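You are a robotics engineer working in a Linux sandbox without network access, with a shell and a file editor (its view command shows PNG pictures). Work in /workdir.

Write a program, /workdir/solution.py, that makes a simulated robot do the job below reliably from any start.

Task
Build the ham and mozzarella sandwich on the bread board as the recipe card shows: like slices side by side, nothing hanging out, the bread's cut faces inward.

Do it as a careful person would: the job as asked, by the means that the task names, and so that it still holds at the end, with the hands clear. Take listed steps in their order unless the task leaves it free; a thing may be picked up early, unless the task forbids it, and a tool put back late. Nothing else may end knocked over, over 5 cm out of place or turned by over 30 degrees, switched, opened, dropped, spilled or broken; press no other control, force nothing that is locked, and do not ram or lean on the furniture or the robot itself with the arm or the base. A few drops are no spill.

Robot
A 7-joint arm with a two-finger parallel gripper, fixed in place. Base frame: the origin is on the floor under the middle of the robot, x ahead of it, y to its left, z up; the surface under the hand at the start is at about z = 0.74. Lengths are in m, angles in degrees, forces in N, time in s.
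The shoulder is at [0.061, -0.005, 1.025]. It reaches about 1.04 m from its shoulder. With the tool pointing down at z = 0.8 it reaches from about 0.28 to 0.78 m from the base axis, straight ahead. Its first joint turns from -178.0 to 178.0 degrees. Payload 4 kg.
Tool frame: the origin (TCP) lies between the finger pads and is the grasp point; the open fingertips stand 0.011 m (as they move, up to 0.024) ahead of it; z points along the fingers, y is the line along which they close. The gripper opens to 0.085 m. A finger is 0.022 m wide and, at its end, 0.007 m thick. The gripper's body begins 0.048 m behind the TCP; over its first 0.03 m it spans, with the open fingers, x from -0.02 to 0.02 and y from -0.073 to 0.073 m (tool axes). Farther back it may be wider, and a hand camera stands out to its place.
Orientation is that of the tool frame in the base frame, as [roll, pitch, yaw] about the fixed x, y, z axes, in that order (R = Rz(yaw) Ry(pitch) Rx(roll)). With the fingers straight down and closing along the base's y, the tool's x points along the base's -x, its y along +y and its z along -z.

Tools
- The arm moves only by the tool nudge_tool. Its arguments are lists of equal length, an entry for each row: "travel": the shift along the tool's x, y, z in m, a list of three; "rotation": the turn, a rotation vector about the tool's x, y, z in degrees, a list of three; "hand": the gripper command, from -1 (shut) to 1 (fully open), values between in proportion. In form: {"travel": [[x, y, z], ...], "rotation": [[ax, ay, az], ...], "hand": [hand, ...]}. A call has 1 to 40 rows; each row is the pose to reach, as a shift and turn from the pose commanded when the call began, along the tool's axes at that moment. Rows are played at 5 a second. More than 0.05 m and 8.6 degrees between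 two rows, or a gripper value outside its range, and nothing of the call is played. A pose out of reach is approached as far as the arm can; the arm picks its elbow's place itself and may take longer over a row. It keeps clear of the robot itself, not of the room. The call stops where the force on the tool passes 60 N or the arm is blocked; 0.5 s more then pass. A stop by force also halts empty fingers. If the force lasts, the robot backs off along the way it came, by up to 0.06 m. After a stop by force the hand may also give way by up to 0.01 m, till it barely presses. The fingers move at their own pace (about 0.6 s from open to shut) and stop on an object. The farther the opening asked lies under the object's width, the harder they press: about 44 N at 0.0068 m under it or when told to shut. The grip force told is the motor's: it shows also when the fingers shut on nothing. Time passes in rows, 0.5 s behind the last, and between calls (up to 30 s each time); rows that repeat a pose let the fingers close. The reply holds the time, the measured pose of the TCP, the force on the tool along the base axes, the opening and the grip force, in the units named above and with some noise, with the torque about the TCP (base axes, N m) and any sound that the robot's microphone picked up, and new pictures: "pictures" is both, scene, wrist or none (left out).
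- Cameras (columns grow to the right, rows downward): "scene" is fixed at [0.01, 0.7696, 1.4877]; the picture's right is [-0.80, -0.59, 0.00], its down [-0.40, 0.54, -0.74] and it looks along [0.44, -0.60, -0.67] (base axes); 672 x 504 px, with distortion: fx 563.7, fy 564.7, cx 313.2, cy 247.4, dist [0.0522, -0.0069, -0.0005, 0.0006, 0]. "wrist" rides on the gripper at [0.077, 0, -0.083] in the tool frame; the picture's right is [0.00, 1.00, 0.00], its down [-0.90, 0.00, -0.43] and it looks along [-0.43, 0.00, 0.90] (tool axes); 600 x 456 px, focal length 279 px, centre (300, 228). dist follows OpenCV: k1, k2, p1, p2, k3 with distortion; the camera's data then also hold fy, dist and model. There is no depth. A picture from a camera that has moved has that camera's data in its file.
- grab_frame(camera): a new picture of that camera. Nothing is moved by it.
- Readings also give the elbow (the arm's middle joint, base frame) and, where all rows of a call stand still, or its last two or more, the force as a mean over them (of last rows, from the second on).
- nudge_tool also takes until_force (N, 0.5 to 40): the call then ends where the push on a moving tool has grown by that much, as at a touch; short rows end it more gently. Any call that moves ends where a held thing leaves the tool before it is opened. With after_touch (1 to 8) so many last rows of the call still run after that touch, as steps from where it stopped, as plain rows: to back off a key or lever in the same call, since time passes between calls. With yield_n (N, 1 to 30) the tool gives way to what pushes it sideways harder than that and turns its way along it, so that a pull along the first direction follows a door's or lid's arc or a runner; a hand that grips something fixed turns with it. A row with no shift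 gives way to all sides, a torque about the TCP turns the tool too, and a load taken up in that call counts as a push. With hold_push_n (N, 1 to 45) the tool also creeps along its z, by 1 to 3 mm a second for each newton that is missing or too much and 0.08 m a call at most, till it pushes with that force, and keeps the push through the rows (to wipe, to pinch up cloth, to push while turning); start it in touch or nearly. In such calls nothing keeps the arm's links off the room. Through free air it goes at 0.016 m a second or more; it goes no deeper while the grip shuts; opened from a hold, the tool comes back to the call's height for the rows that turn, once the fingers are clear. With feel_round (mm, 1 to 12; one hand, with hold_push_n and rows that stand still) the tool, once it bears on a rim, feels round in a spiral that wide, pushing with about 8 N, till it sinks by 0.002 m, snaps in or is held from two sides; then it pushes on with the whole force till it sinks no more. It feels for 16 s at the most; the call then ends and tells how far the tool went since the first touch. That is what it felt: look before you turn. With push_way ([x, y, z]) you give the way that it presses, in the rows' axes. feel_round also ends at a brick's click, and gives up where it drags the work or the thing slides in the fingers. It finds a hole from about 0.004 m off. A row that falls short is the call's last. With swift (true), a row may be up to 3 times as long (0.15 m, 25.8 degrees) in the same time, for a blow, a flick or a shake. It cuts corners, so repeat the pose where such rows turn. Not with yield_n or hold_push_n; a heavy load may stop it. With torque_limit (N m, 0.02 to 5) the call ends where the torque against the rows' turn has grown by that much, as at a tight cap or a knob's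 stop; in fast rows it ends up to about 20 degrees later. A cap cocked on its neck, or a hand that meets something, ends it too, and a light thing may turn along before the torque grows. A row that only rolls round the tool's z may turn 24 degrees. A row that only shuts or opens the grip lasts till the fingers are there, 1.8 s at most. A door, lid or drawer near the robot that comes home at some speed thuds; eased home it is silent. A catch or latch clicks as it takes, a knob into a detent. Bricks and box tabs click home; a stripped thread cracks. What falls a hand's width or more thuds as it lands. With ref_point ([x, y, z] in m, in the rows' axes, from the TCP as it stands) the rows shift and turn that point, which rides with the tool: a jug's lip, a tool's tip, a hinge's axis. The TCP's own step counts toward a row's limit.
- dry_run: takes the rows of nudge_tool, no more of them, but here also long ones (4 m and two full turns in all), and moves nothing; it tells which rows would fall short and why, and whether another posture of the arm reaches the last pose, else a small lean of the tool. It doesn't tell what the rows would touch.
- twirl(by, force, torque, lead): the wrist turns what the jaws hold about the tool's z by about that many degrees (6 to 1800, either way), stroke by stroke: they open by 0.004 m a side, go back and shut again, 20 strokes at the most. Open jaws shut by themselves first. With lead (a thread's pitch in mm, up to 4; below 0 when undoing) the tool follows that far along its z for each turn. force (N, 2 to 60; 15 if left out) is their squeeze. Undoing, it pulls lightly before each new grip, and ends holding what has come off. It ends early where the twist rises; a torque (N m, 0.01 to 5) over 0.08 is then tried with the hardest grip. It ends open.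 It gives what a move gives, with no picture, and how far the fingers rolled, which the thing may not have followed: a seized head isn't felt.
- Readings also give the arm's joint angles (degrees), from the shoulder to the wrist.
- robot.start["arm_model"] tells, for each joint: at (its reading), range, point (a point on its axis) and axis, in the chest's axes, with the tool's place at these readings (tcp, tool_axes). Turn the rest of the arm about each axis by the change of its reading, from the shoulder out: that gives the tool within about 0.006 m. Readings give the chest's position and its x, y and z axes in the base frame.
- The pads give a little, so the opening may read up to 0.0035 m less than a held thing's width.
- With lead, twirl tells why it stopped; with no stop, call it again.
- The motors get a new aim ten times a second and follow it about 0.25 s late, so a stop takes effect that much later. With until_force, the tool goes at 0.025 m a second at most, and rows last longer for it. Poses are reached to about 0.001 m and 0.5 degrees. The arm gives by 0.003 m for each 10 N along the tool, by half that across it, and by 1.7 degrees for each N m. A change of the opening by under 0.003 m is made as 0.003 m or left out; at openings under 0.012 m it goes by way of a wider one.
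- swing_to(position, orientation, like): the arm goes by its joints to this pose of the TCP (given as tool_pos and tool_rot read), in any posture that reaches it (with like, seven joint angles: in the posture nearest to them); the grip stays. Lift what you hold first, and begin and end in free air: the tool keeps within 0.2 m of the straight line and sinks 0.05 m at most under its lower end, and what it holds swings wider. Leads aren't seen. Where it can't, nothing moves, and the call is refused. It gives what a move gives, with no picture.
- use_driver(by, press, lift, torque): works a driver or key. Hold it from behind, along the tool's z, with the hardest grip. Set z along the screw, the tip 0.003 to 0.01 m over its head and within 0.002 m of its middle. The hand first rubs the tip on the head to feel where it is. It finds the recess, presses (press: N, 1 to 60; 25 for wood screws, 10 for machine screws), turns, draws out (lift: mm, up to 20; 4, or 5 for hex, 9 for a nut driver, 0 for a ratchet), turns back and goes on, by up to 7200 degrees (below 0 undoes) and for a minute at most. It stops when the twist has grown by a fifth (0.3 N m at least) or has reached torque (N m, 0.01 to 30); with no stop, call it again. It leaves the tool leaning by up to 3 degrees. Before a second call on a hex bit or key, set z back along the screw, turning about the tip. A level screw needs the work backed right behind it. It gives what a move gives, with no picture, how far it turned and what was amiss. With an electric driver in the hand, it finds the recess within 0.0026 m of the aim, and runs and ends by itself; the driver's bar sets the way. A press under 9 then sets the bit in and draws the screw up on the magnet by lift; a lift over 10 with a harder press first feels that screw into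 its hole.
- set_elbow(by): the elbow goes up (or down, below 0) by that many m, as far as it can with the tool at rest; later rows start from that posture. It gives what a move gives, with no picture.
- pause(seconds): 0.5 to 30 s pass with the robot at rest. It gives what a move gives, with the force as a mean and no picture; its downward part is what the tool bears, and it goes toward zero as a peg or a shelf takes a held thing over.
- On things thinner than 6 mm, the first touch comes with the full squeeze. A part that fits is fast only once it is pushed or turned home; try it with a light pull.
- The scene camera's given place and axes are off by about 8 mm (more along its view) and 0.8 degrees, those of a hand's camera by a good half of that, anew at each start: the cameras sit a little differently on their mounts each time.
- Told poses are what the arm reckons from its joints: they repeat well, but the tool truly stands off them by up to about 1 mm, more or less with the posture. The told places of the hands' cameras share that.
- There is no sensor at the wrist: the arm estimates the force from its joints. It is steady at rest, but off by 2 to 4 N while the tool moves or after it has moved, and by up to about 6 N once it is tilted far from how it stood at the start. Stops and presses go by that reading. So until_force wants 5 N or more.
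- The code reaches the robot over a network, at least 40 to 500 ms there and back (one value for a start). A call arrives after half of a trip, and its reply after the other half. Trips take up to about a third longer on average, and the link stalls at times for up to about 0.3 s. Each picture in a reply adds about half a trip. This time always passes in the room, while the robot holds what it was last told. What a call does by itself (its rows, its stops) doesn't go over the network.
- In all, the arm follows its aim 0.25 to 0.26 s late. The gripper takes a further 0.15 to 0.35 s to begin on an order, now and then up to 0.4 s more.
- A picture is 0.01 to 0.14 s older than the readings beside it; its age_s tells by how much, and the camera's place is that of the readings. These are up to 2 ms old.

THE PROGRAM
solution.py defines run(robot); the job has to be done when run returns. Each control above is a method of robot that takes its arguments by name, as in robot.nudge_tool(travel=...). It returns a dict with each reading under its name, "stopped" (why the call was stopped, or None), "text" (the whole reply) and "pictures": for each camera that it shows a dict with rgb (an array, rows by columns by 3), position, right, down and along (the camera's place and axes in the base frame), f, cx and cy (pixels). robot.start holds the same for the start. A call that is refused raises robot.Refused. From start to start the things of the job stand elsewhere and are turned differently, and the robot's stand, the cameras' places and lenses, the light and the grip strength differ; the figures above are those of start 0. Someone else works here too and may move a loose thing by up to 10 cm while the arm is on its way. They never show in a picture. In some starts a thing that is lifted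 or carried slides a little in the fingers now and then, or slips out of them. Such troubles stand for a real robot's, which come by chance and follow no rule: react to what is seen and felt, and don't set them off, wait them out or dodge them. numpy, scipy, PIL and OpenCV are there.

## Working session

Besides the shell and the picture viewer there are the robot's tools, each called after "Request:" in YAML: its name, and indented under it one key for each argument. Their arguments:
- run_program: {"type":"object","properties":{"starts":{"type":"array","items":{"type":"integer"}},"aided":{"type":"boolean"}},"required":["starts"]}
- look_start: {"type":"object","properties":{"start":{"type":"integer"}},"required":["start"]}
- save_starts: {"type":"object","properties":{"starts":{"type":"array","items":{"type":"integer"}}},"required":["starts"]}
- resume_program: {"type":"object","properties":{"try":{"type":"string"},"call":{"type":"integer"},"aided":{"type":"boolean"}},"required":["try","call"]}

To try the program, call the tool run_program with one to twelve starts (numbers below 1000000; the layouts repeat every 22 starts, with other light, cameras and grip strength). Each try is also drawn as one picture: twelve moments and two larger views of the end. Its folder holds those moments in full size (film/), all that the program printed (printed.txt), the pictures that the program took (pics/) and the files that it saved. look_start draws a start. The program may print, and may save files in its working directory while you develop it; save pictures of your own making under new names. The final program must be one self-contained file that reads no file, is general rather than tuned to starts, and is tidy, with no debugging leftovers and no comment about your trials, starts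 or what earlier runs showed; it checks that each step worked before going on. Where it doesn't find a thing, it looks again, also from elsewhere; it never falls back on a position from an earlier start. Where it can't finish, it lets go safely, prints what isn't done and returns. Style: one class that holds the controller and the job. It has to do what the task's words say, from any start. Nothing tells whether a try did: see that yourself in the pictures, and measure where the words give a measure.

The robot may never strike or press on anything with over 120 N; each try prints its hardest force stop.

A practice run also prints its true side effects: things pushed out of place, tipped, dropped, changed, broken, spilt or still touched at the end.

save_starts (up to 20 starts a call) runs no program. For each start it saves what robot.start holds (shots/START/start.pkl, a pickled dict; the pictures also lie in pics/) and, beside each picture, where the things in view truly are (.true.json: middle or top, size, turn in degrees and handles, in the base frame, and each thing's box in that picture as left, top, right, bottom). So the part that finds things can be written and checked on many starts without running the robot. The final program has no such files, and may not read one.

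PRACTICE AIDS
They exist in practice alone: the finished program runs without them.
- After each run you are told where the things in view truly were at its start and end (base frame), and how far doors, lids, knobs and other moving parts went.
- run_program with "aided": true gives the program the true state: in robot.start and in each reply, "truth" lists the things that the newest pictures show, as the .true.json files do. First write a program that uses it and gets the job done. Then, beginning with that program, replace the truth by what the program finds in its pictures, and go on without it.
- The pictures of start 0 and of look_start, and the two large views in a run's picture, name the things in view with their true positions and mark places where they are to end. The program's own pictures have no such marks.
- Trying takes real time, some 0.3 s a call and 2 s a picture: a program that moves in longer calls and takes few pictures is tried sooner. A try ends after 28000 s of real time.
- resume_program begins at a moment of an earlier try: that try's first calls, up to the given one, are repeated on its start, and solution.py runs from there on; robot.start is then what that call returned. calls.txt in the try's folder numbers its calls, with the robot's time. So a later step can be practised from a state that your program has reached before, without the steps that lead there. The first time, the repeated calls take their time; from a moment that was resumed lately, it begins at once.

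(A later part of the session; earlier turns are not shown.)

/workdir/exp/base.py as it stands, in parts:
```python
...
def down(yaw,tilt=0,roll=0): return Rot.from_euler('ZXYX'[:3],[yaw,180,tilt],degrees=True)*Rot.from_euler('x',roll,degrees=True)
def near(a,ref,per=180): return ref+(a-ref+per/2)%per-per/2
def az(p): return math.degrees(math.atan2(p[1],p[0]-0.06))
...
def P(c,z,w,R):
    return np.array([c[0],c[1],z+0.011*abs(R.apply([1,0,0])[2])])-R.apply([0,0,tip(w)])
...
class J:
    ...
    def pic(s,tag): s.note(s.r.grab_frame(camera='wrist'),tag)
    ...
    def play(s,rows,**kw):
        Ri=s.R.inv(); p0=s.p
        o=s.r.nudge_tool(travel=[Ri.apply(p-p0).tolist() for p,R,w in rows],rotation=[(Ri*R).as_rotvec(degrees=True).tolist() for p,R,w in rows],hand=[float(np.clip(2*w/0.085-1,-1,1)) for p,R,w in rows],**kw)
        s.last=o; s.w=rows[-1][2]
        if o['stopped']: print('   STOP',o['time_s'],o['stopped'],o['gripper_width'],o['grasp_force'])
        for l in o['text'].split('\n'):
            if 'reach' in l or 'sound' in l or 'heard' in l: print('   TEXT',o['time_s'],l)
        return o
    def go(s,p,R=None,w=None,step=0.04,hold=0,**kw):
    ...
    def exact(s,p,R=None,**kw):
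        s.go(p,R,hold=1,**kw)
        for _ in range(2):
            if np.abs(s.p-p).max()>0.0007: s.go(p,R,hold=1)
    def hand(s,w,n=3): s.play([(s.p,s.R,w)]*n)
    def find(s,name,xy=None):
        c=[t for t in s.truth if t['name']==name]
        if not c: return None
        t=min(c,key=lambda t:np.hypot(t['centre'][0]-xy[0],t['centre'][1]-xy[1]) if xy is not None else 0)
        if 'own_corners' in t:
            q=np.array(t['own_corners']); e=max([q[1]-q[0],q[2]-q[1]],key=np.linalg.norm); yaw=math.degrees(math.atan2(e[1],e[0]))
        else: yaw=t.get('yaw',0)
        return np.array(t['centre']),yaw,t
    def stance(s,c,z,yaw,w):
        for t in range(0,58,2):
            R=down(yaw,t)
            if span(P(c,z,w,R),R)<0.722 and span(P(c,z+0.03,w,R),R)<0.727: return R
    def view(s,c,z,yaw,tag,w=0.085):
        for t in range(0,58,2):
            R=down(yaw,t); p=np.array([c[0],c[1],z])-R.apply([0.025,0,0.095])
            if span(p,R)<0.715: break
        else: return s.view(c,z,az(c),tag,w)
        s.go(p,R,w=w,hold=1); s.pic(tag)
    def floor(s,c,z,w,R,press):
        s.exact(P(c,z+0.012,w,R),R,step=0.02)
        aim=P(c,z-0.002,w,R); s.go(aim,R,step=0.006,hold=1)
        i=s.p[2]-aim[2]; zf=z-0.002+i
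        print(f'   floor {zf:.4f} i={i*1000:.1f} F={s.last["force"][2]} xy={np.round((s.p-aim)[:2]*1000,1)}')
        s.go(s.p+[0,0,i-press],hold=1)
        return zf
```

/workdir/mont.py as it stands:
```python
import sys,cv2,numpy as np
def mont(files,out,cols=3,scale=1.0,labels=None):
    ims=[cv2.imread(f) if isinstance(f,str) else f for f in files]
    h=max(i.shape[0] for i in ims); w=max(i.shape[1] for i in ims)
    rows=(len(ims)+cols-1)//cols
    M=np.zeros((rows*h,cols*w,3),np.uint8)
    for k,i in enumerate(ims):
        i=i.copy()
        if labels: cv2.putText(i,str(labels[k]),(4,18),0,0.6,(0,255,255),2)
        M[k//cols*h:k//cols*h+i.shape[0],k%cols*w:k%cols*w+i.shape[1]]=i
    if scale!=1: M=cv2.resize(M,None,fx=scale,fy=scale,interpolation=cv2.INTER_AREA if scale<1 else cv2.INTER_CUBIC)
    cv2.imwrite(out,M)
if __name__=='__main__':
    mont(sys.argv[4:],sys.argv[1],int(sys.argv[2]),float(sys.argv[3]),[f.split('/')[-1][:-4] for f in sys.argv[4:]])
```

Request:
run_program:
  starts: [16,0]
  aided: true

```text
start 16: the program ran to its end; ended at 249 s after 183 calls; force stops 0; side effects: none; picture: runs/014_start16/film.png
truly, at the start (base frame, m): roll bottom middle [0.534, 0.455, 0.753], turned -102.0 degrees; courgette slice middle [0.7, 0.419, 0.747], turned -102.0 degrees; tomato slice middle [0.571, -0.112, 0.748], turned -38.0 degrees; tomato slice middle [0.575, -0.22, 0.748], turned 12.0 degrees; mozzarella slice middle [0.643, -0.109, 0.749]; mozzarella slice middle [0.648, -0.217, 0.749]; ham slice middle [0.721, -0.106, 0.745], its own corners [[0.692, -0.075, 0.745], [0.695, -0.139, 0.745], [0.75, -0.137, 0.745], [0.747, -0.072, 0.745]], 100% lying open; ham slice middle [0.725, -0.214, 0.745], its own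 corners [[0.696, -0.182, 0.745], [0.699, -0.247, 0.745], [0.754, -0.244, 0.745], [0.752, -0.18, 0.745]], 100% lying open; rocket leaf middle [0.791, -0.103, 0.745], its own corners [[0.777, -0.079, 0.745], [0.779, -0.128, 0.745], [0.805, -0.127, 0.745], [0.803, -0.077, 0.745]], 100% lying open; rocket leaf middle [0.795, -0.211, 0.745], its own corners [[0.781, -0.186, 0.746], [0.783, -0.235, 0.746], [0.809, -0.234, 0.746], [0.807, -0.185, 0.746]], 100% lying open; roll top middle [0.617, 0.437, 0.756], turned -102.0 degrees; bread board middle [0.666, 0.143, 0.748], turned 170.0 degrees; blue platter middle [0.637, 0.433, 0.745], turned -102.0 degrees
truly, at the end (base frame, m): roll bottom middle [0.534, 0.455, 0.753], turned -102.0 degrees; courgette slice middle [0.7, 0.419, 0.747], turned -102.0 degrees; tomato slice middle [0.571, -0.112, 0.748], turned -38.0 degrees; tomato slice middle [0.575, -0.22, 0.748], turned 12.0 degrees; mozzarella slice middle [0.643, -0.109, 0.749]; mozzarella slice middle [0.648, -0.217, 0.749]; ham slice middle [0.72, -0.105, 0.747], its own corners [[0.693, -0.075, 0.748], [0.694, -0.136, 0.749], [0.748, -0.136, 0.748], [0.746, -0.074, 0.75]], 98% lying open; ham slice middle [0.724, -0.214, 0.747], its own corners [[0.704, -0.178, 0.749], [0.693, -0.238, 0.75], [0.744, -0.249, 0.749], [0.755, -0.188, 0.747]], 95% lying open; rocket leaf middle [0.791, -0.103, 0.745], its own corners [[0.777, -0.079, 0.745], [0.779, -0.128, 0.745], [0.805, -0.127, 0.745], [0.803, -0.078, 0.745]], 100% lying open; rocket leaf middle [0.795, -0.211, 0.745], its own corners [[0.781, -0.186, 0.746], [0.783, -0.236, 0.746], [0.809, -0.235, 0.746], [0.807, -0.185, 0.746]], 100% lying open; roll top middle [0.617, 0.437, 0.756], turned -102.0 degrees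; bread board middle [0.666, 0.143, 0.748], turned 170.0 degrees; blue platter middle [0.686, -0.161, 0.745], turned -88.0 degrees
.6]
RES roll4 press0.001 push6 tilt-0 F3.3 w0.0 g16.7 ok=False
   floor 0.7466 i=1.9 F=5.5 xy=[0.2 0.2]
RES roll8 press0.0025 pushNone tilt0 F6.7 w0.0 g17.7 ok=False
   floor 0.7458 i=3.8 F=5.5 xy=[0. 0.]
RES roll0 press0.001 push9 tilt0 F3.3 w0.0028 g21.3 ok=True err 2.0 0.1 yaw -2 open 1.0 top 0.751
   floor 0.7452 i=1.9 F=4.4 xy=[ 0.7 -0.5]
RES roll4 press0.0025 pushNone tilt0 F5.6 w0.0032 g21.0 ok=True err 3.9 1.3 yaw -1 open 1.0 top 0.752
   floor 0.7453 i=2.0 F=4.3 xy=[0.8 0. ]
RES roll4 press0.001 push6 tilt-0 F3.2 w0.0032 g20.9 ok=True err 4.1 0.5 yaw -3 open 1.0 top 0.752
   floor 0.7465 i=1.8 F=3.3 xy=[ 0.8 -0.3]
RES roll8 press0.0025 pushNone tilt0 F4.1 w0.0 g15.1 ok=False
   floor 0.7460 i=4.0 F=7.3 xy=[ 0.  -0.6]
RES roll0 press0.001 push9 tilt-0 F4.1 w0.0032 g21.1 ok=True err 4.1 0.7 yaw -1 open 1.0 top 0.752
   floor 0.7453 i=2.0 F=4.0 xy=[-0.2 -0.6]
RES roll4 press0.0025 pushNone tilt0 F4.0 w0.0032 g20.9 ok=True err 4.0 -0.2 yaw 0 open 1.0 top 0.752
   floor 0.7452 i=1.9 F=3.8 xy=[ 0.2 -0.3]
RES roll4 press0.001 push6 tilt0 F3.9 w0.0032 g20.4 ok=True err 5.1 -0.3 yaw -0 open 0.98 top 0.752
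   floor 0.7466 i=1.9 F=5.7 xy=[ 0.1 -0.2]
RES roll8 press0.0025 pushNone tilt0 F7.0 w0.0032 g20.8 ok=True err 1.0 0.9 yaw -2 open 0.97 top 0.752
   floor 0.7459 i=3.9 F=6.8 xy=[ 0.6 -0. ]
RES roll0 press0.001 push9 tilt0 F4.3 w0.0032 g20.2 ok=True err -0.1 1.0 yaw -2 open 0.95 top 0.753
RES roll4 press0.0025 pushNone tilt0 F4.1 w0.0032 g20.9 ok=True err 2.0 -1.1 yaw 3 open 1.0 top 0.752
RES roll4 press0.001 push6 tilt-0 F3.3 w0.0 g16.7 ok=False
RES roll8 press0.0025 pushNone tilt0 F6.7 w0.0 g17.7 ok=False
RES roll0 press0.001 push9 tilt0 F3.3 w0.0028 g21.3 ok=True err 2.0 0.1 yaw -2 open 1.0 top 0.751
RES roll4 press0.0025 pushNone tilt0 F5.6 w0.0032 g21.0 ok=True err 3.9 1.3 yaw -1 open 1.0 top 0.752
RES roll4 press0.001 push6 tilt-0 F3.2 w0.0032 g20.9 ok=True err 4.1 0.5 yaw -3 open 1.0 top 0.752
RES roll8 press0.0025 pushNone tilt0 F4.1 w0.0 g15.1 ok=False
RES roll0 press0.001 push9 tilt-0 F4.1 w0.0032 g21.1 ok=True err 4.1 0.7 yaw -1 open 1.0 top 0.752
RES roll4 press0.0025 pushNone tilt0 F4.0 w0.0032 g20.9 ok=True err 4.0 -0.2 yaw 0 open 1.0 top 0.752
RES roll4 press0.001 push6 tilt0 F3.9 w0.0032 g20.4 ok=True err 5.1 -0.3 yaw -0 open 0.98 top 0.752
RES roll8 press0.0025 pushNone tilt0 F7.0 w0.0032 g20.8 ok=True err 1.0 0.9 yaw -2 open 0.97 top 0.752
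RES roll0 press0.001 push9 tilt0 F4.3 w0.0032 g20.2 ok=True err -0.1 1.0 yaw -2 open 0.95 top 0.753

start 0: the program ran to its end; ended at 267 s after 200 calls; force stops 0; side effects: none; picture: runs/014_start0/film.png
truly, at the start (base frame, m): roll bottom middle [0.453, 0.522, 0.753], turned -83.0 degrees; courgette slice middle [0.622, 0.543, 0.747], turned -83.0 degrees; tomato slice middle [0.435, -0.015, 0.748], turned -51.0 degrees; tomato slice middle [0.415, -0.121, 0.748], turned -1.0 degrees; mozzarella slice middle [0.506, -0.028, 0.749]; mozzarella slice middle [0.487, -0.134, 0.749]; ham slice middle [0.583, -0.043, 0.745], its own corners [[0.562, -0.006, 0.745], [0.55, -0.069, 0.745], [0.604, -0.08, 0.745], [0.616, -0.016, 0.745]], 100% lying open; ham slice middle [0.562, -0.149, 0.745], its own corners [[0.541, -0.112, 0.745], [0.53, -0.175, 0.745], [0.583, -0.185, 0.745], [0.596, -0.122, 0.745]], 100% lying open; rocket leaf middle [0.651, -0.056, 0.745], its own corners [[0.643, -0.03, 0.745], [0.634, -0.077, 0.745], [0.66, -0.083, 0.745], [0.669, -0.034, 0.745]], 100% lying open; rocket leaf middle [0.631, -0.162, 0.745], its own corners [[0.623, -0.135, 0.746], [0.614, -0.183, 0.746], [0.639, -0.188, 0.746], [0.649, -0.14, 0.746]], 100% lying open; roll top middle [0.537, 0.533, 0.756], turned -83.0 degrees; bread board middle [0.538, 0.229, 0.748], turned 86.0 degrees; blue platter middle [0.536, -0.089, 0.745], turned -101.0 degrees
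truly, at the end (base frame, m): roll bottom middle [0.453, 0.522, 0.753], turned -83.0 degrees; courgette slice middle [0.622, 0.543, 0.747], turned -83.0 degrees; tomato slice middle [0.435, -0.015, 0.748], turned -51.0 degrees; tomato slice middle [0.415, -0.121, 0.748], turned -1.0 degrees; mozzarella slice middle [0.506, -0.028, 0.749]; mozzarella slice middle [0.487, -0.134, 0.749]; ham slice middle [0.583, -0.043, 0.748], its own corners [[0.56, -0.058, 0.745], [0.571, -0.073, 0.755], [0.617, -0.048, 0.75], [0.609, -0.033, 0.745]], 66% lying open; ham slice middle [0.562, -0.148, 0.747], its own corners [[0.544, -0.111, 0.748], [0.529, -0.17, 0.75], [0.579, -0.185, 0.749], [0.596, -0.125, 0.748]], 99% lying open; rocket leaf middle [0.652, -0.056, 0.745], its own corners [[0.643, -0.029, 0.745], [0.634, -0.077, 0.745], [0.66, -0.082, 0.745], [0.669, -0.034, 0.745]], 100% lying open; rocket leaf middle [0.631, -0.162, 0.745], its own corners [[0.623, -0.135, 0.746], [0.614, -0.183, 0.746], [0.639, -0.188, 0.746], [0.649, -0.14, 0.746]], 100% lying open; roll top middle [0.537, 0.533, 0.756], turned -83.0 degrees; bread board middle [0.538, 0.229, 0.748], turned 86.0 degrees; blue platter middle [0.536, -0.089, 0.745], turned -101.0 degrees
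pushNone tilt0 F3.6 w0.0035 g43.7 ok=True err -7.4 -10.4 yaw 30 open 0.62 top 0.758
   floor 0.7459 i=3.9 F=7.5 xy=[ 0.5 -0.7]
RES roll0 press0.001 push9 tilt0 F3.1 w0.0 g31.5 ok=False
   floor 0.7453 i=2.0 F=5.3 xy=[0.  0.4]
RES roll4 press0.0025 pushNone tilt0 F5.3 w0.0027 g43.8 ok=True err 4.0 0.6 yaw -2 open 1.0 top 0.752
   floor 0.7464 i=3.1 F=6.0 xy=[ 0.6 -0.2]
RES roll4 press0.001 push6 tilt0 F3.8 w0.0015 g44.3 ok=True err 1.0 -0.3 yaw 4 open 0.66 top 0.758
   floor 0.7463 i=1.6 F=4.6 xy=[0.4 0.1]
RES roll8 press0.0025 pushNone tilt0 F6.2 w0.0027 g43.8 ok=True err 3.1 -0.5 yaw -1 open 0.99 top 0.752
   floor 0.7471 i=5.1 F=9.5 xy=[ 1.8 -0.6]
RES roll0 press0.001 push9 tilt0 F4.3 w0.0027 g43.7 ok=True err -0.3 -1.0 yaw 7 open 0.69 top 0.759
   floor 0.7463 i=3.0 F=5.4 xy=[ 0.1 -0.3]
RES roll4 press0.0025 pushNone tilt0 F5.3 w0.0035 g44.3 ok=True err 0.4 0.9 yaw 1 open 0.67 top 0.76
   floor 0.7455 i=2.2 F=4.5 xy=[ 0.  -0.6]
RES roll4 press0.001 push6 tilt0 F3.1 w0.0027 g43.4 ok=True err 5.3 -1.0 yaw -1 open 1.0 top 0.752
   floor 0.7462 i=1.5 F=4.2 xy=[-0.  -0.2]
RES roll8 press0.0025 pushNone tilt0 F5.1 w0.0015 g44.0 ok=True err 0.0 0.0 yaw 2 open 0.66 top 0.76
   floor 0.7456 i=3.6 F=7.2 xy=[ 0.6 -0.5]
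RES roll0 press0.001 push9 tilt0 F3.2 w0.0027 g43.6 ok=True err 1.0 0.2 yaw -2 open 0.99 top 0.752
RES roll4 press0.0025 pushNone tilt0 F6.6 w0.0 g31.7 ok=True err -7.3 16.9 yaw 85 open 0.59 top 0.761
RES roll4 press0.001 push6 tilt-0 F3.8 w0.0027 g43.5 ok=True err 4.1 -0.3 yaw 1 open 1.0 top 0.752
RES roll8 press0.0025 pushNone tilt0 F3.6 w0.0035 g43.7 ok=True err -7.4 -10.4 yaw 30 open 0.62 top 0.758
RES roll0 press0.001 push9 tilt0 F3.1 w0.0 g31.5 ok=False
RES roll4 press0.0025 pushNone tilt0 F5.3 w0.0027 g43.8 ok=True err 4.0 0.6 yaw -2 open 1.0 top 0.752
RES roll4 press0.001 push6 tilt0 F3.8 w0.0015 g44.3 ok=True err 1.0 -0.3 yaw 4 open 0.66 top 0.758
RES roll8 press0.0025 pushNone tilt0 F6.2 w0.0027 g43.8 ok=True err 3.1 -0.5 yaw -1 open 0.99 top 0.752
RES roll0 press0.001 push9 tilt0 F4.3 w0.0027 g43.7 ok=True err -0.3 -1.0 yaw 7 open 0.69 top 0.759
RES roll4 press0.0025 pushNone tilt0 F5.3 w0.0035 g44.3 ok=True err 0.4 0.9 yaw 1 open 0.67 top 0.76
RES roll4 press0.001 push6 tilt0 F3.1 w0.0027 g43.4 ok=True err 5.3 -1.0 yaw -1 open 1.0 top 0.752
RES roll8 press0.0025 pushNone tilt0 F5.1 w0.0015 g44.0 ok=True err 0.0 0.0 yaw 2 open 0.66 top 0.76
RES roll0 press0.001 push9 tilt0 F3.2 w0.0027 g43.6 ok=True err 1.0 0.2 yaw -2 open 0.99 top 0.752
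```

```bash
cd /workdir && head -12 runs/014_start0/printed.txt; python -c "
import json,cv2
from mont import mont
for st in (0,):
    L=[json.loads(l) for l in open(f'runs/014_start{st}/log.jsonl')]
    S=[x for x in L if x['tag'] in('lift','placed','find')][:18]
    mont([cv2.imread(f'runs/014_start{st}/w{x[\"k\"]:03d}.png')[100:370,180:420] for x in S],f'my/a.png',6,1,[f'{x[\"k\"]} {x[\"tag\"]}' for x in S])
    for x in S[:3]: print([t for t in x['truth'] if t['name']=='ham slice'],x['tool'])
"
```

```text
   floor 0.7451 i=1.8 F=5.1 xy=[ 0.6 -0.2]
RES roll4 press0.0025 pushNone tilt0 F6.6 w0.0 g31.7 ok=True err -7.3 16.9 yaw 85 open 0.59 top 0.761
   floor 0.7452 i=1.9 F=3.8 xy=[-0.1  0.3]
RES roll4 press0.001 push6 tilt-0 F3.8 w0.0027 g43.5 ok=True err 4.1 -0.3 yaw 1 open 1.0 top 0.752
   floor 0.7466 i=1.9 F=3.6 xy=[-0.2  0.2]
RES roll8 press0.0025 pushNone tilt0 F3.6 w0.0035 g43.7 ok=True err -7.4 -10.4 yaw 30 open 0.62 top 0.758
   floor 0.7459 i=3.9 F=7.5 xy=[ 0.5 -0.7]
RES roll0 press0.001 push9 tilt0 F3.1 w0.0 g31.5 ok=False
   floor 0.7453 i=2.0 F=5.3 xy=[0.  0.4]
RES roll4 press0.0025 pushNone tilt0 F5.3 w0.0027 g43.8 ok=True err 4.0 0.6 yaw -2 open 1.0 top 0.752
   floor 0.7464 i=3.1 F=6.0 xy=[ 0.6 -0.2]
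RES roll4 press0.001 push6 tilt0 F3.8 w0.0015 g44.3 ok=True err 1.0 -0.3 yaw 4 open 0.66 top 0.758
[{'name': 'ham slice', 'centre': [0.583, -0.043, 0.745], 'corners': [[0.55, -0.069, 0.745], [0.604, -0.08, 0.745], [0.616, -0.016, 0.745], [0.562, -0.006, 0.745]], 'top_z': 0.745, 'own_corners': [[0.562, -0.006, 0.745], [0.55, -0.069, 0.745], [0.604, -0.08, 0.745], [0.616, -0.016, 0.745]], 'lies_open': 1.0}, {'name': 'ham slice', 'centre': [0.562, -0.149, 0.745], 'corners': [[0.53, -0.175, 0.745], [0.583, -0.185, 0.745], [0.596, -0.122, 0.745], [0.541, -0.112, 0.745]], 'top_z': 0.745, 'own_corners': [[0.541, -0.112, 0.745], [0.53, -0.175, 0.745], [0.583, -0.185, 0.745], [0.596, -0.122, 0.745]], 'lies_open': 1.0}] [[0.5593, -0.0428, 0.8447], [-179.8, -0.2, -0.1], 0.0853, 0.0]
[{'name': 'ham slice', 'centre': [0.589, -0.066, 0.78], 'corners': [[0.553, -0.06, 0.8], [0.625, -0.076, 0.759], [0.625, -0.076, 0.759], [0.553, -0.06, 0.8]], 'top_z': 0.82, 'own_corners': [[0.579, -0.048, 0.745], [0.553, -0.06, 0.8], [0.603, -0.07, 0.82], [0.625, -0.076, 0.759]], 'lies_open': 0.25}, {'name': 'ham slice', 'centre': [0.562, -0.149, 0.745], 'corners': [[0.53, -0.175, 0.745], [0.583, -0.185, 0.745], [0.596, -0.122, 0.745], [0.541, -0.112, 0.745]], 'top_z': 0.745, 'own_corners': [[0.541, -0.112, 0.745], [0.53, -0.175, 0.745], [0.583, -0.185, 0.745], [0.596, -0.122, 0.745]], 'lies_open': 1.0}] [[0.5766, -0.0675, 0.8406], [-179.9, 0.4, -10.8], 0.0, 31.7]
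[{'name': 'ham slice', 'centre': [0.601, -0.039, 0.751], 'corners': [[0.567, -0.046, 0.75], [0.62, -0.061, 0.746], [0.635, -0.027, 0.75], [0.573, -0.019, 0.75]], 'top_z': 0.761, 'own_corners': [[0.579, -0.049, 0.745], [0.567, -0.046, 0.75], [0.62, -0.061, 0.746], [0.635, -0.042, 0.745]], 'lies_open': 0.59}, {'name': 'ham slice', 'centre': [0.562, -0.149, 0.745], 'corners': [[0.53, -0.175, 0.745], [0.583, -0.185, 0.745], [0.596, -0.122, 0.745], [0.541, -0.112, 0.745]], 'top_z': 0.745, 'own_corners': [[0.541, -0.112, 0.745], [0.53, -0.175, 0.745], [0.583, -0.185, 0.745], [0.596, -0.122, 0.745]], 'lies_open': 1.0}] [[0.5577, -0.0437, 0.845], [-180.0, 0.3, 0.3], 0.0853, 0.1]
```

View /workdir/my/a.png

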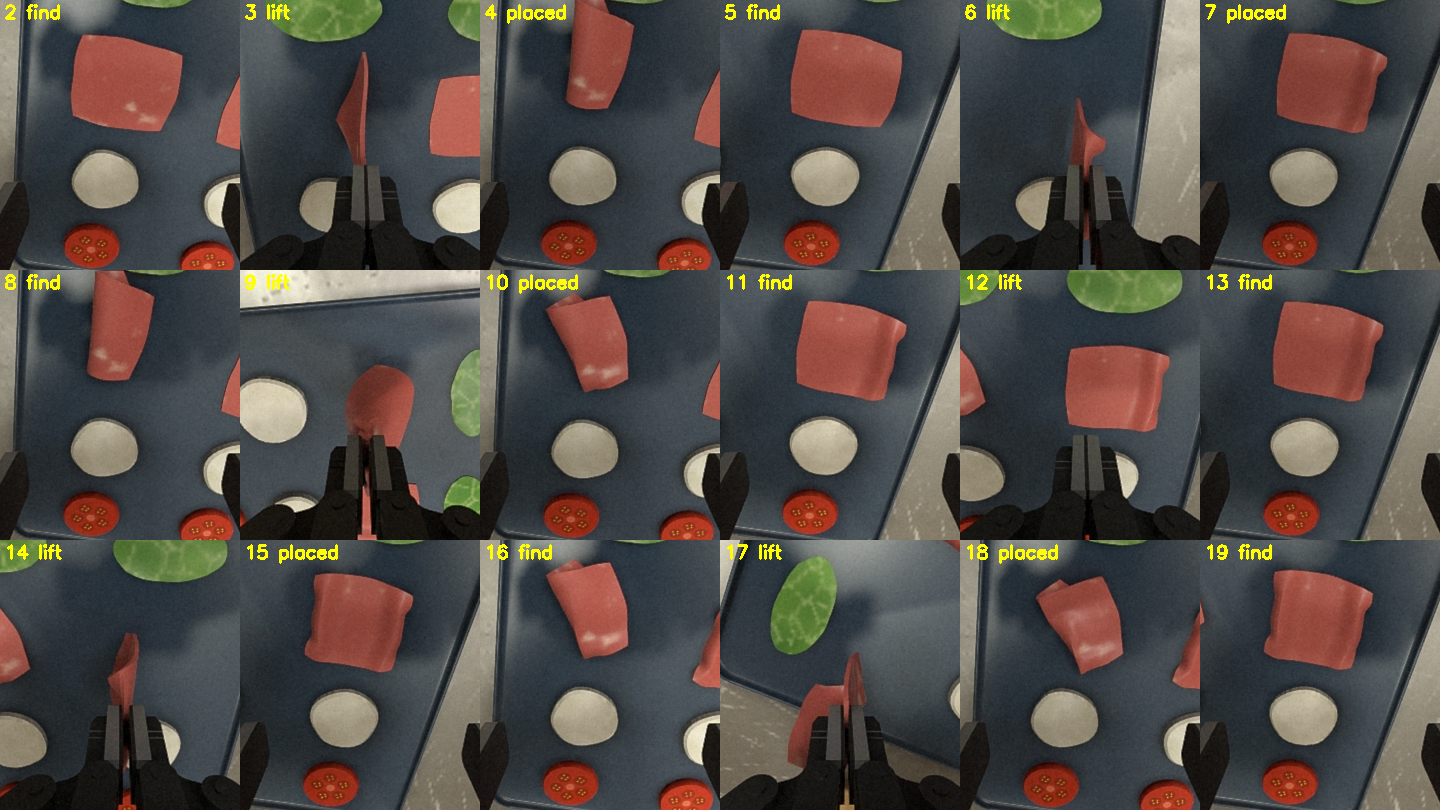

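```bash
cd /workdir && cat > exp/e11.py <<'E'
    def run(s):
        R=down(90); s.last=s.r.swing_to(position=[0.55,0.0,1.04],orientation=R.as_euler('xyz',degrees=True).tolist(),like=[0,25,0,85,0,70,90])
        s.go((0.55,-0.1,1.04),down(90),hold=1); s.pic('survey')
        hams=[np.array(t['centre']) for t in s.truth if t['name']=='ham slice']
        # roll, press, w0, gap outside the edge, anchor (+1: inner finger stays, -1: outer stays)
        V=[(0,0.0025,0.024,0.0045,0),(3,0.0025,0.024,0.0045,1),(0,0.0025,0.030,0.002,0),(3,0.004,0.030,0.004,0)]
        for k,(roll,press,w0,gap,anchor) in enumerate(V):
            i=k%2; sg=1 if (k//2)%2==0 else -1
            s.view(hams[i],0.75,0,'find'); c,a,t=s.find('ham slice',hams[i])
            yaw=near(a+90,az(c)); v=sg*down(yaw).apply([0,1,0])[:2]
            edge=np.sort(np.array(t['own_corners'])[:,:2]@v)[2:].mean()-c[:2]@v
            g=c[:2]+(edge+gap-w0/2)*v
            R0=s.stance(g,0.745,yaw,0); tilt=math.degrees(math.asin(R0.apply([1,0,0])[2]))
            ax=np.cross([0,0,1],np.r_[v,0]); R=Rot.from_rotvec(ax*math.radians(roll))*R0
            low=(w0/2+0.007)*math.sin(math.radians(roll))
            s.go(P(g,0.775,w0,R),R,w=w0)
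            s.floor(g,0.744+low,w0,R,press); p0=s.p; aim=p0-[0,0,0.0015]; s.pic(f'x {k} {w0}')
            for w in np.linspace(w0,0,5)[1:]:
                s.play([(aim-np.r_[v,0]*anchor*(w0-w)/2,R,w)]*3); s.pic(f'x {k} w{s.last["gripper_width"]} F{s.last["force"][2]}')
            s.res.append(f'{V[k]} edge {edge:.4f} w {s.last["gripper_width"]}')
            s.hand(w0); s.go(P(g,0.80,0,R0),R0,step=0.015); s.pic('x up')
def run(robot):
    j=J(robot); j.res=[]
    try: j.run()
    finally: print('.'*1200);print('\n'.join(j.res))
E
cat exp/base.py exp/e11.py > solution.py; cat > xs.py <<'E'
import sys,json,cv2,glob
from mont import mont
d=sorted(glob.glob('runs/*_start'+sys.argv[1]))[-1]
pre=tuple(sys.argv[2].split(',')); cols=int(sys.argv[3]); x0,y0,x1,y1=map(int,sys.argv[4:8]); sc=float(sys.argv[8]) if len(sys.argv)>8 else 1
L=[json.loads(l) for l in open(d+'/log.jsonl')]
S=[x for x in L if x['tag'].startswith(pre)]
if len(sys.argv)>9: a,b=map(int,sys.argv[9].split(':')); S=S[a:b]
mont([cv2.resize(cv2.imread(f'{d}/w{x["k"]:03d}.png')[y0:y1,x0:x1],None,fx=sc,fy=sc,interpolation=cv2.INTER_CUBIC if sc>1 else cv2.INTER_AREA) for x in S],'my/a.png',cols,1,[f'{x["k"]} {x["tag"]}' for x in S])
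E
```

```text
(no output)
```

Request:
run_program:
  starts: [16]
  aided: true

```text
start 16: the program ran to its end; ended at 80 s after 77 calls; force stops 0; side effects: none; picture: runs/015_start16/film.png
truly, at the start (base frame, m): roll bottom middle [0.534, 0.455, 0.753], turned -102.0 degrees; courgette slice middle [0.7, 0.419, 0.747], turned -102.0 degrees; tomato slice middle [0.571, -0.112, 0.748], turned -38.0 degrees; tomato slice middle [0.575, -0.22, 0.748], turned 12.0 degrees; mozzarella slice middle [0.643, -0.109, 0.749]; mozzarella slice middle [0.648, -0.217, 0.749]; ham slice middle [0.721, -0.106, 0.745], its own corners [[0.692, -0.075, 0.745], [0.695, -0.139, 0.745], [0.75, -0.137, 0.745], [0.747, -0.072, 0.745]], 100% lying open; ham slice middle [0.725, -0.214, 0.745], its own corners [[0.696, -0.182, 0.745], [0.699, -0.247, 0.745], [0.754, -0.244, 0.745], [0.752, -0.18, 0.745]], 100% lying open; rocket leaf middle [0.791, -0.103, 0.745], its own corners [[0.777, -0.079, 0.745], [0.779, -0.128, 0.745], [0.805, -0.127, 0.745], [0.803, -0.077, 0.745]], 100% lying open; rocket leaf middle [0.795, -0.211, 0.745], its own corners [[0.781, -0.186, 0.746], [0.783, -0.235, 0.746], [0.809, -0.234, 0.746], [0.807, -0.185, 0.746]], 100% lying open; roll top middle [0.617, 0.437, 0.756], turned -102.0 degrees; bread board middle [0.666, 0.143, 0.748], turned 170.0 degrees; blue platter middle [0.637, 0.433, 0.745], turned -102.0 degrees
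truly, at the end (base frame, m): roll bottom middle [0.534, 0.455, 0.753], turned -102.0 degrees; courgette slice middle [0.7, 0.419, 0.747], turned -102.0 degrees; tomato slice middle [0.571, -0.112, 0.748], turned -38.0 degrees; tomato slice middle [0.575, -0.22, 0.748], turned 12.0 degrees; mozzarella slice middle [0.643, -0.109, 0.749]; mozzarella slice middle [0.648, -0.217, 0.749]; ham slice middle [0.723, -0.102, 0.747], its own corners [[0.695, -0.072, 0.748], [0.696, -0.133, 0.748], [0.75, -0.133, 0.749], [0.75, -0.072, 0.745]], 100% lying open; ham slice middle [0.725, -0.203, 0.747], its own corners [[0.696, -0.173, 0.745], [0.701, -0.235, 0.749], [0.753, -0.232, 0.748], [0.751, -0.17, 0.749]], 100% lying open; rocket leaf middle [0.791, -0.103, 0.745], its own corners [[0.777, -0.079, 0.745], [0.779, -0.128, 0.745], [0.805, -0.127, 0.745], [0.803, -0.077, 0.745]], 100% lying open; rocket leaf middle [0.795, -0.211, 0.745], its own corners [[0.781, -0.186, 0.746], [0.783, -0.235, 0.746], [0.809, -0.234, 0.746], [0.807, -0.185, 0.746]], 100% lying open; roll top middle [0.617, 0.437, 0.756], turned -102.0 degrees; bread board middle [0.666, 0.143, 0.748], turned 170.0 degrees; blue platter middle [0.686, -0.161, 0.745], turned -88.0 degrees
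   floor 0.7459 i=3.9 F=6.5 xy=[1.1 0.7]
   floor 0.7453 i=2.3 F=4.0 xy=[0.1 0. ]
   floor 0.7461 i=4.1 F=6.0 xy=[ 0.4 -0.4]
   floor 0.7450 i=1.8 F=3.6 xy=[ 0.2 -0.3]
................................................................................................................................................................................................................................................................................................................................................................................................................................................................................................................................................................................................................................................................................................................................................................................................................................................................................................................................................................................................................................................................................................................................................................................................................................................
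(0, 0.0025, 0.024, 0.0045, 0) edge 0.0320 w 0.0052
(3, 0.0025, 0.024, 0.0045, 1) edge 0.0315 w 0.0036
(0, 0.0025, 0.03, 0.002, 0) edge 0.0315 w 0.0068
(3, 0.004, 0.03, 0.004, 0) edge 0.0315 w 0.008
```

```bash
cd /workdir && python xs.py 16 x 6 220 210 380 350 1.5
```

```text
(no output)
```

View /workdir/my/a.png

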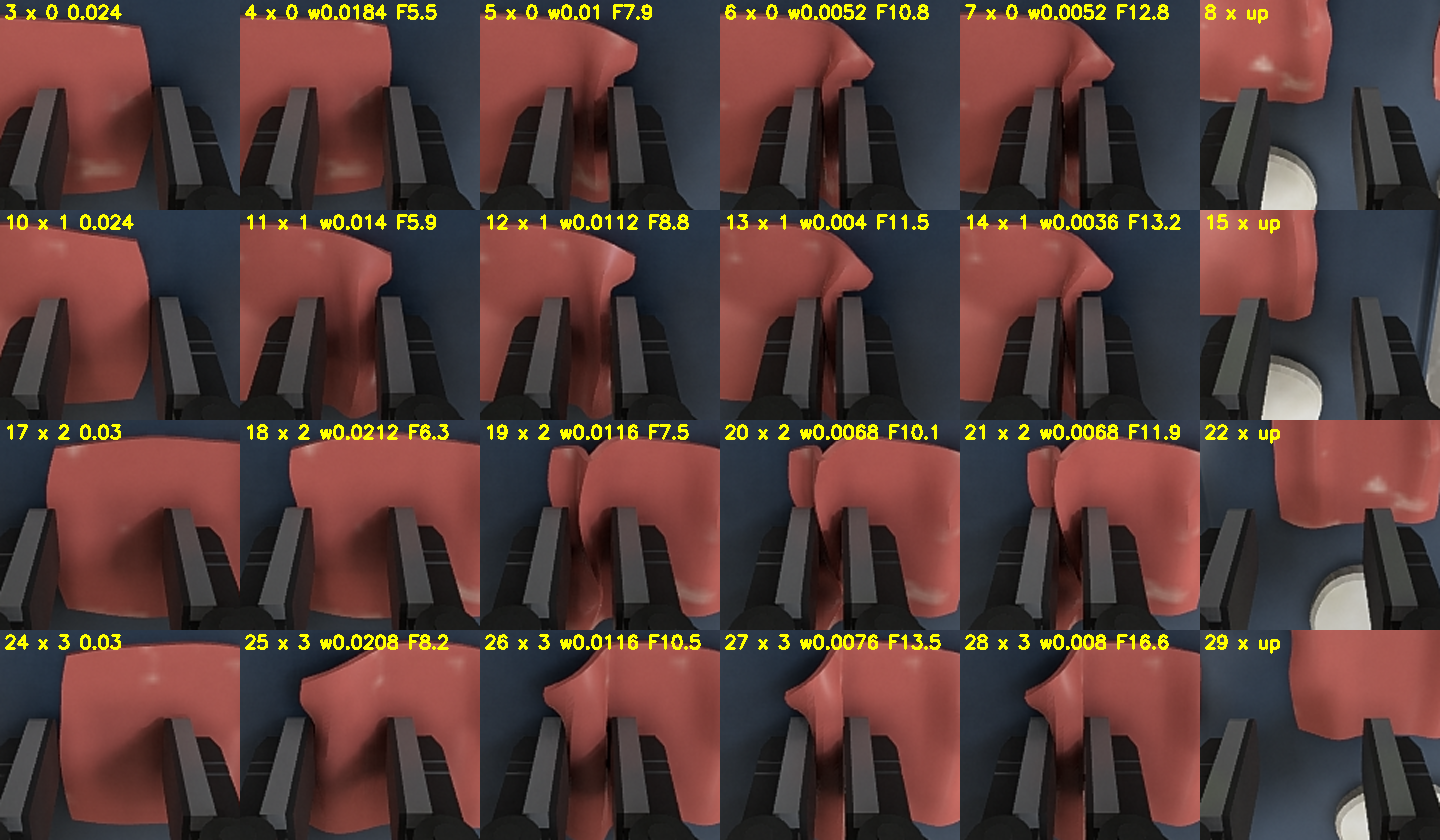

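```bash
cd /workdir && cat > dv.py <<'E'
import json,cv2,glob,numpy as np,math
def load(d):
    L=[json.loads(l) for l in open(d+'/log.jsonl')]
    for x in L: x['file']=f'{d}/w{x["k"]:03d}.png'
    return L
def rect(x,c,z,yaw=0,half=(0.08,0.08),res=0.0004,img=None):
    cam=x['cam']; img=cv2.imread(x['file']) if img is None else img
    a=math.radians(yaw); u=np.array([math.cos(a),math.sin(a),0]); v=np.array([math.sin(a),-math.cos(a),0])
    n=(int(2*half[0]/res),int(2*half[1]/res))
    o=np.array([c[0],c[1],z])-u*half[0]-v*half[1]-np.array(cam['position'])
    K=np.array([[cam['f'],0,cam['cx']],[0,cam['f'],cam['cy']],[0,0,1]])
    H=K@np.array([cam['right'],cam['down'],cam['along']])@np.c_[u*res,v*res,o]
    return cv2.warpPerspective(img,H,n,flags=cv2.INTER_LINEAR|cv2.WARP_INVERSE_MAP)
def yaw_of(t):
    if 'own_corners' in t:
        q=np.array(t['own_corners']); e=max([q[1]-q[0],q[2]-q[1]],key=np.linalg.norm); return math.degrees(math.atan2(e[1],e[0]))
    return t.get('yaw',0)
E
python - <<'E'
from dv import *
from mont import mont
ims=[]
for d in ['runs/013_start11','runs/013_start16','runs/014_start0']:
    L=load(d)
    for x in [x for x in L if x['tag'] in('find ham slice','find')][:1]+[x for x in L if x['tag'] in('find rocket leaf',)][:1]:
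        for t in x['truth']:
            if t['name']==('rocket leaf' if 'rocket' in x['tag'] else 'ham slice'):
                im=rect(x,t['centre'],0.746,yaw_of(t),(0.05,0.04),0.0003)
                for m in range(-40,41,10):
                    cv2.line(im,(int((50+m)/0.3),0),(int((50+m)/0.3),266),(255,255,255) if m==0 else (160,160,160),1); cv2.line(im,(0,int((40+m)/0.3)),(333,int((40+m)/0.3)),(255,255,255) if m==0 else (160,160,160),1)
                ims.append(im)
mont(ims,'my/a.png',4)
E
```

```text
(no output)
```

View /workdir/my/a.png

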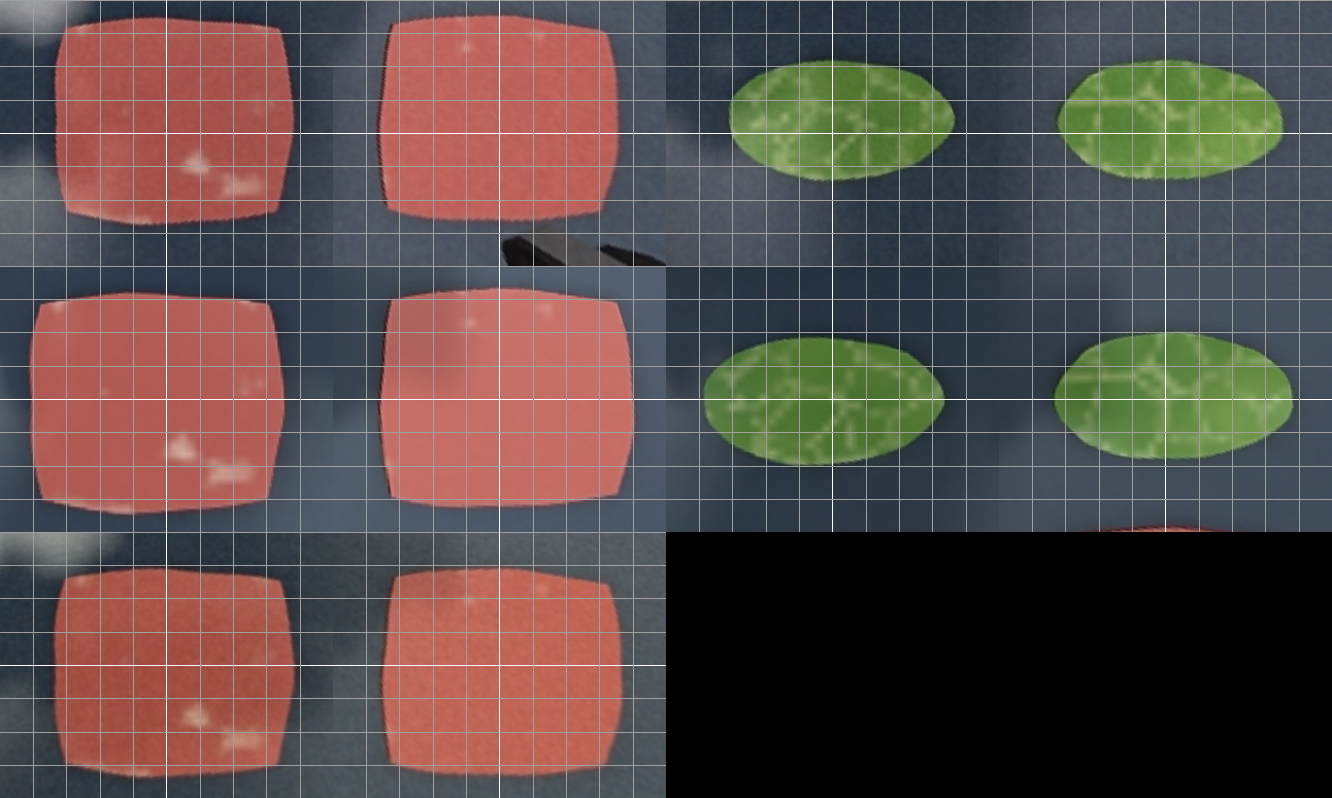

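```bash
cd /workdir && cat > exp/e12.py <<'E'
    def run(s):
        R=down(90); s.last=s.r.swing_to(position=[0.55,0.0,1.04],orientation=R.as_euler('xyz',degrees=True).tolist(),like=[0,25,0,85,0,70,90])
        s.go((0.55,-0.1,1.04),down(90),hold=1); s.pic('survey')
        hams=[np.array(t['centre']) for t in s.truth if t['name']=='ham slice']
        V=[(0,0.0025,[0]),(3,0.0025,[0]),(3,0.0025,[0.019,0.01,0]),(0,0.0025,[0.019,0.01,0])]
        w0=0.028
        for k,(roll,press,steps) in enumerate(V):
            i=k%2; sg=1 if (k//2)%2==0 else -1
            s.view(hams[i],0.75,0,'find'); c,a,t=s.find('ham slice',hams[i])
            yaw=near(a+90,az(c)); v=sg*down(yaw).apply([0,1,0])[:2]; g=c[:2]+0.026*v
            R0=s.stance(g,0.745,yaw,0); tilt=math.degrees(math.asin(R0.apply([1,0,0])[2]))
            ax=np.cross([0,0,1],np.r_[v,0]); R=Rot.from_rotvec(ax*math.radians(roll))*R0
            low=0.021*math.sin(math.radians(roll))
            s.go(P(g,0.775,w0,R),R,w=w0)
            s.floor(g,0.744+low,w0,R,press); s.pic('x down')
            s.play([(s.p,s.R,w) for w in steps for _ in range(3)]+[(s.p,s.R,0)]*2); s.pic('x shut')
            w=s.last['gripper_width']
            msg=f'RES {V[k]} F{s.last["force"][2]} w{w} g{s.last["grasp_force"]}'
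            if w<0.002: s.hand(w0); s.go(P(g,0.8,0,R0),R0,step=0.015)
            else:
                s.go(P(g,0.82,0,R0),R0,step=0.015); s.pic('x lift'); f=s.find('ham slice',c); msg+=f' w{s.last["gripper_width"]} hang %.1f'%((0.82-min(q[2] for q in f[2]['own_corners']))*1000)
                q=hams[i][:2]; R=R0; top=0.744; e=0.0185; a0=e-0.042
                s.exact(P(q+a0*v,top+0.061,0,R),R,step=0.03)
                s.play([(P(q+(a0+(e-a0)*j/10)*v,top+0.054-0.046*j/10,0,R),R,0) for j in range(11)])
                s.go(P(q+e*v,top+0.0045,0,R),R)
                s.play([(P(q+(e+w/3)*v,top+0.0045,0,R),R,w) for w in (0.014,0.028) for _ in range(3)])
                s.go(s.p+[0,0,0.03],step=0.015); s.pic('x placed'); f=s.find('ham slice',q)
                d=f[0][:2]-q; msg+=' err %.1f %.1f yaw %.0f open %s top %s'%(d@v*1000,np.cross(np.r_[v,0],np.r_[d,0])[2]*1000,near(f[1]-a,0),f[2].get('lies_open'),f[2].get('top_z'))
            s.res.append(msg)
def run(robot):
    j=J(robot); j.res=[]
    try: j.run()
    finally: print('.'*1200);print('\n'.join(j.res))
E
cat exp/base.py exp/e12.py > solution.py
```

```text
(no output)
```

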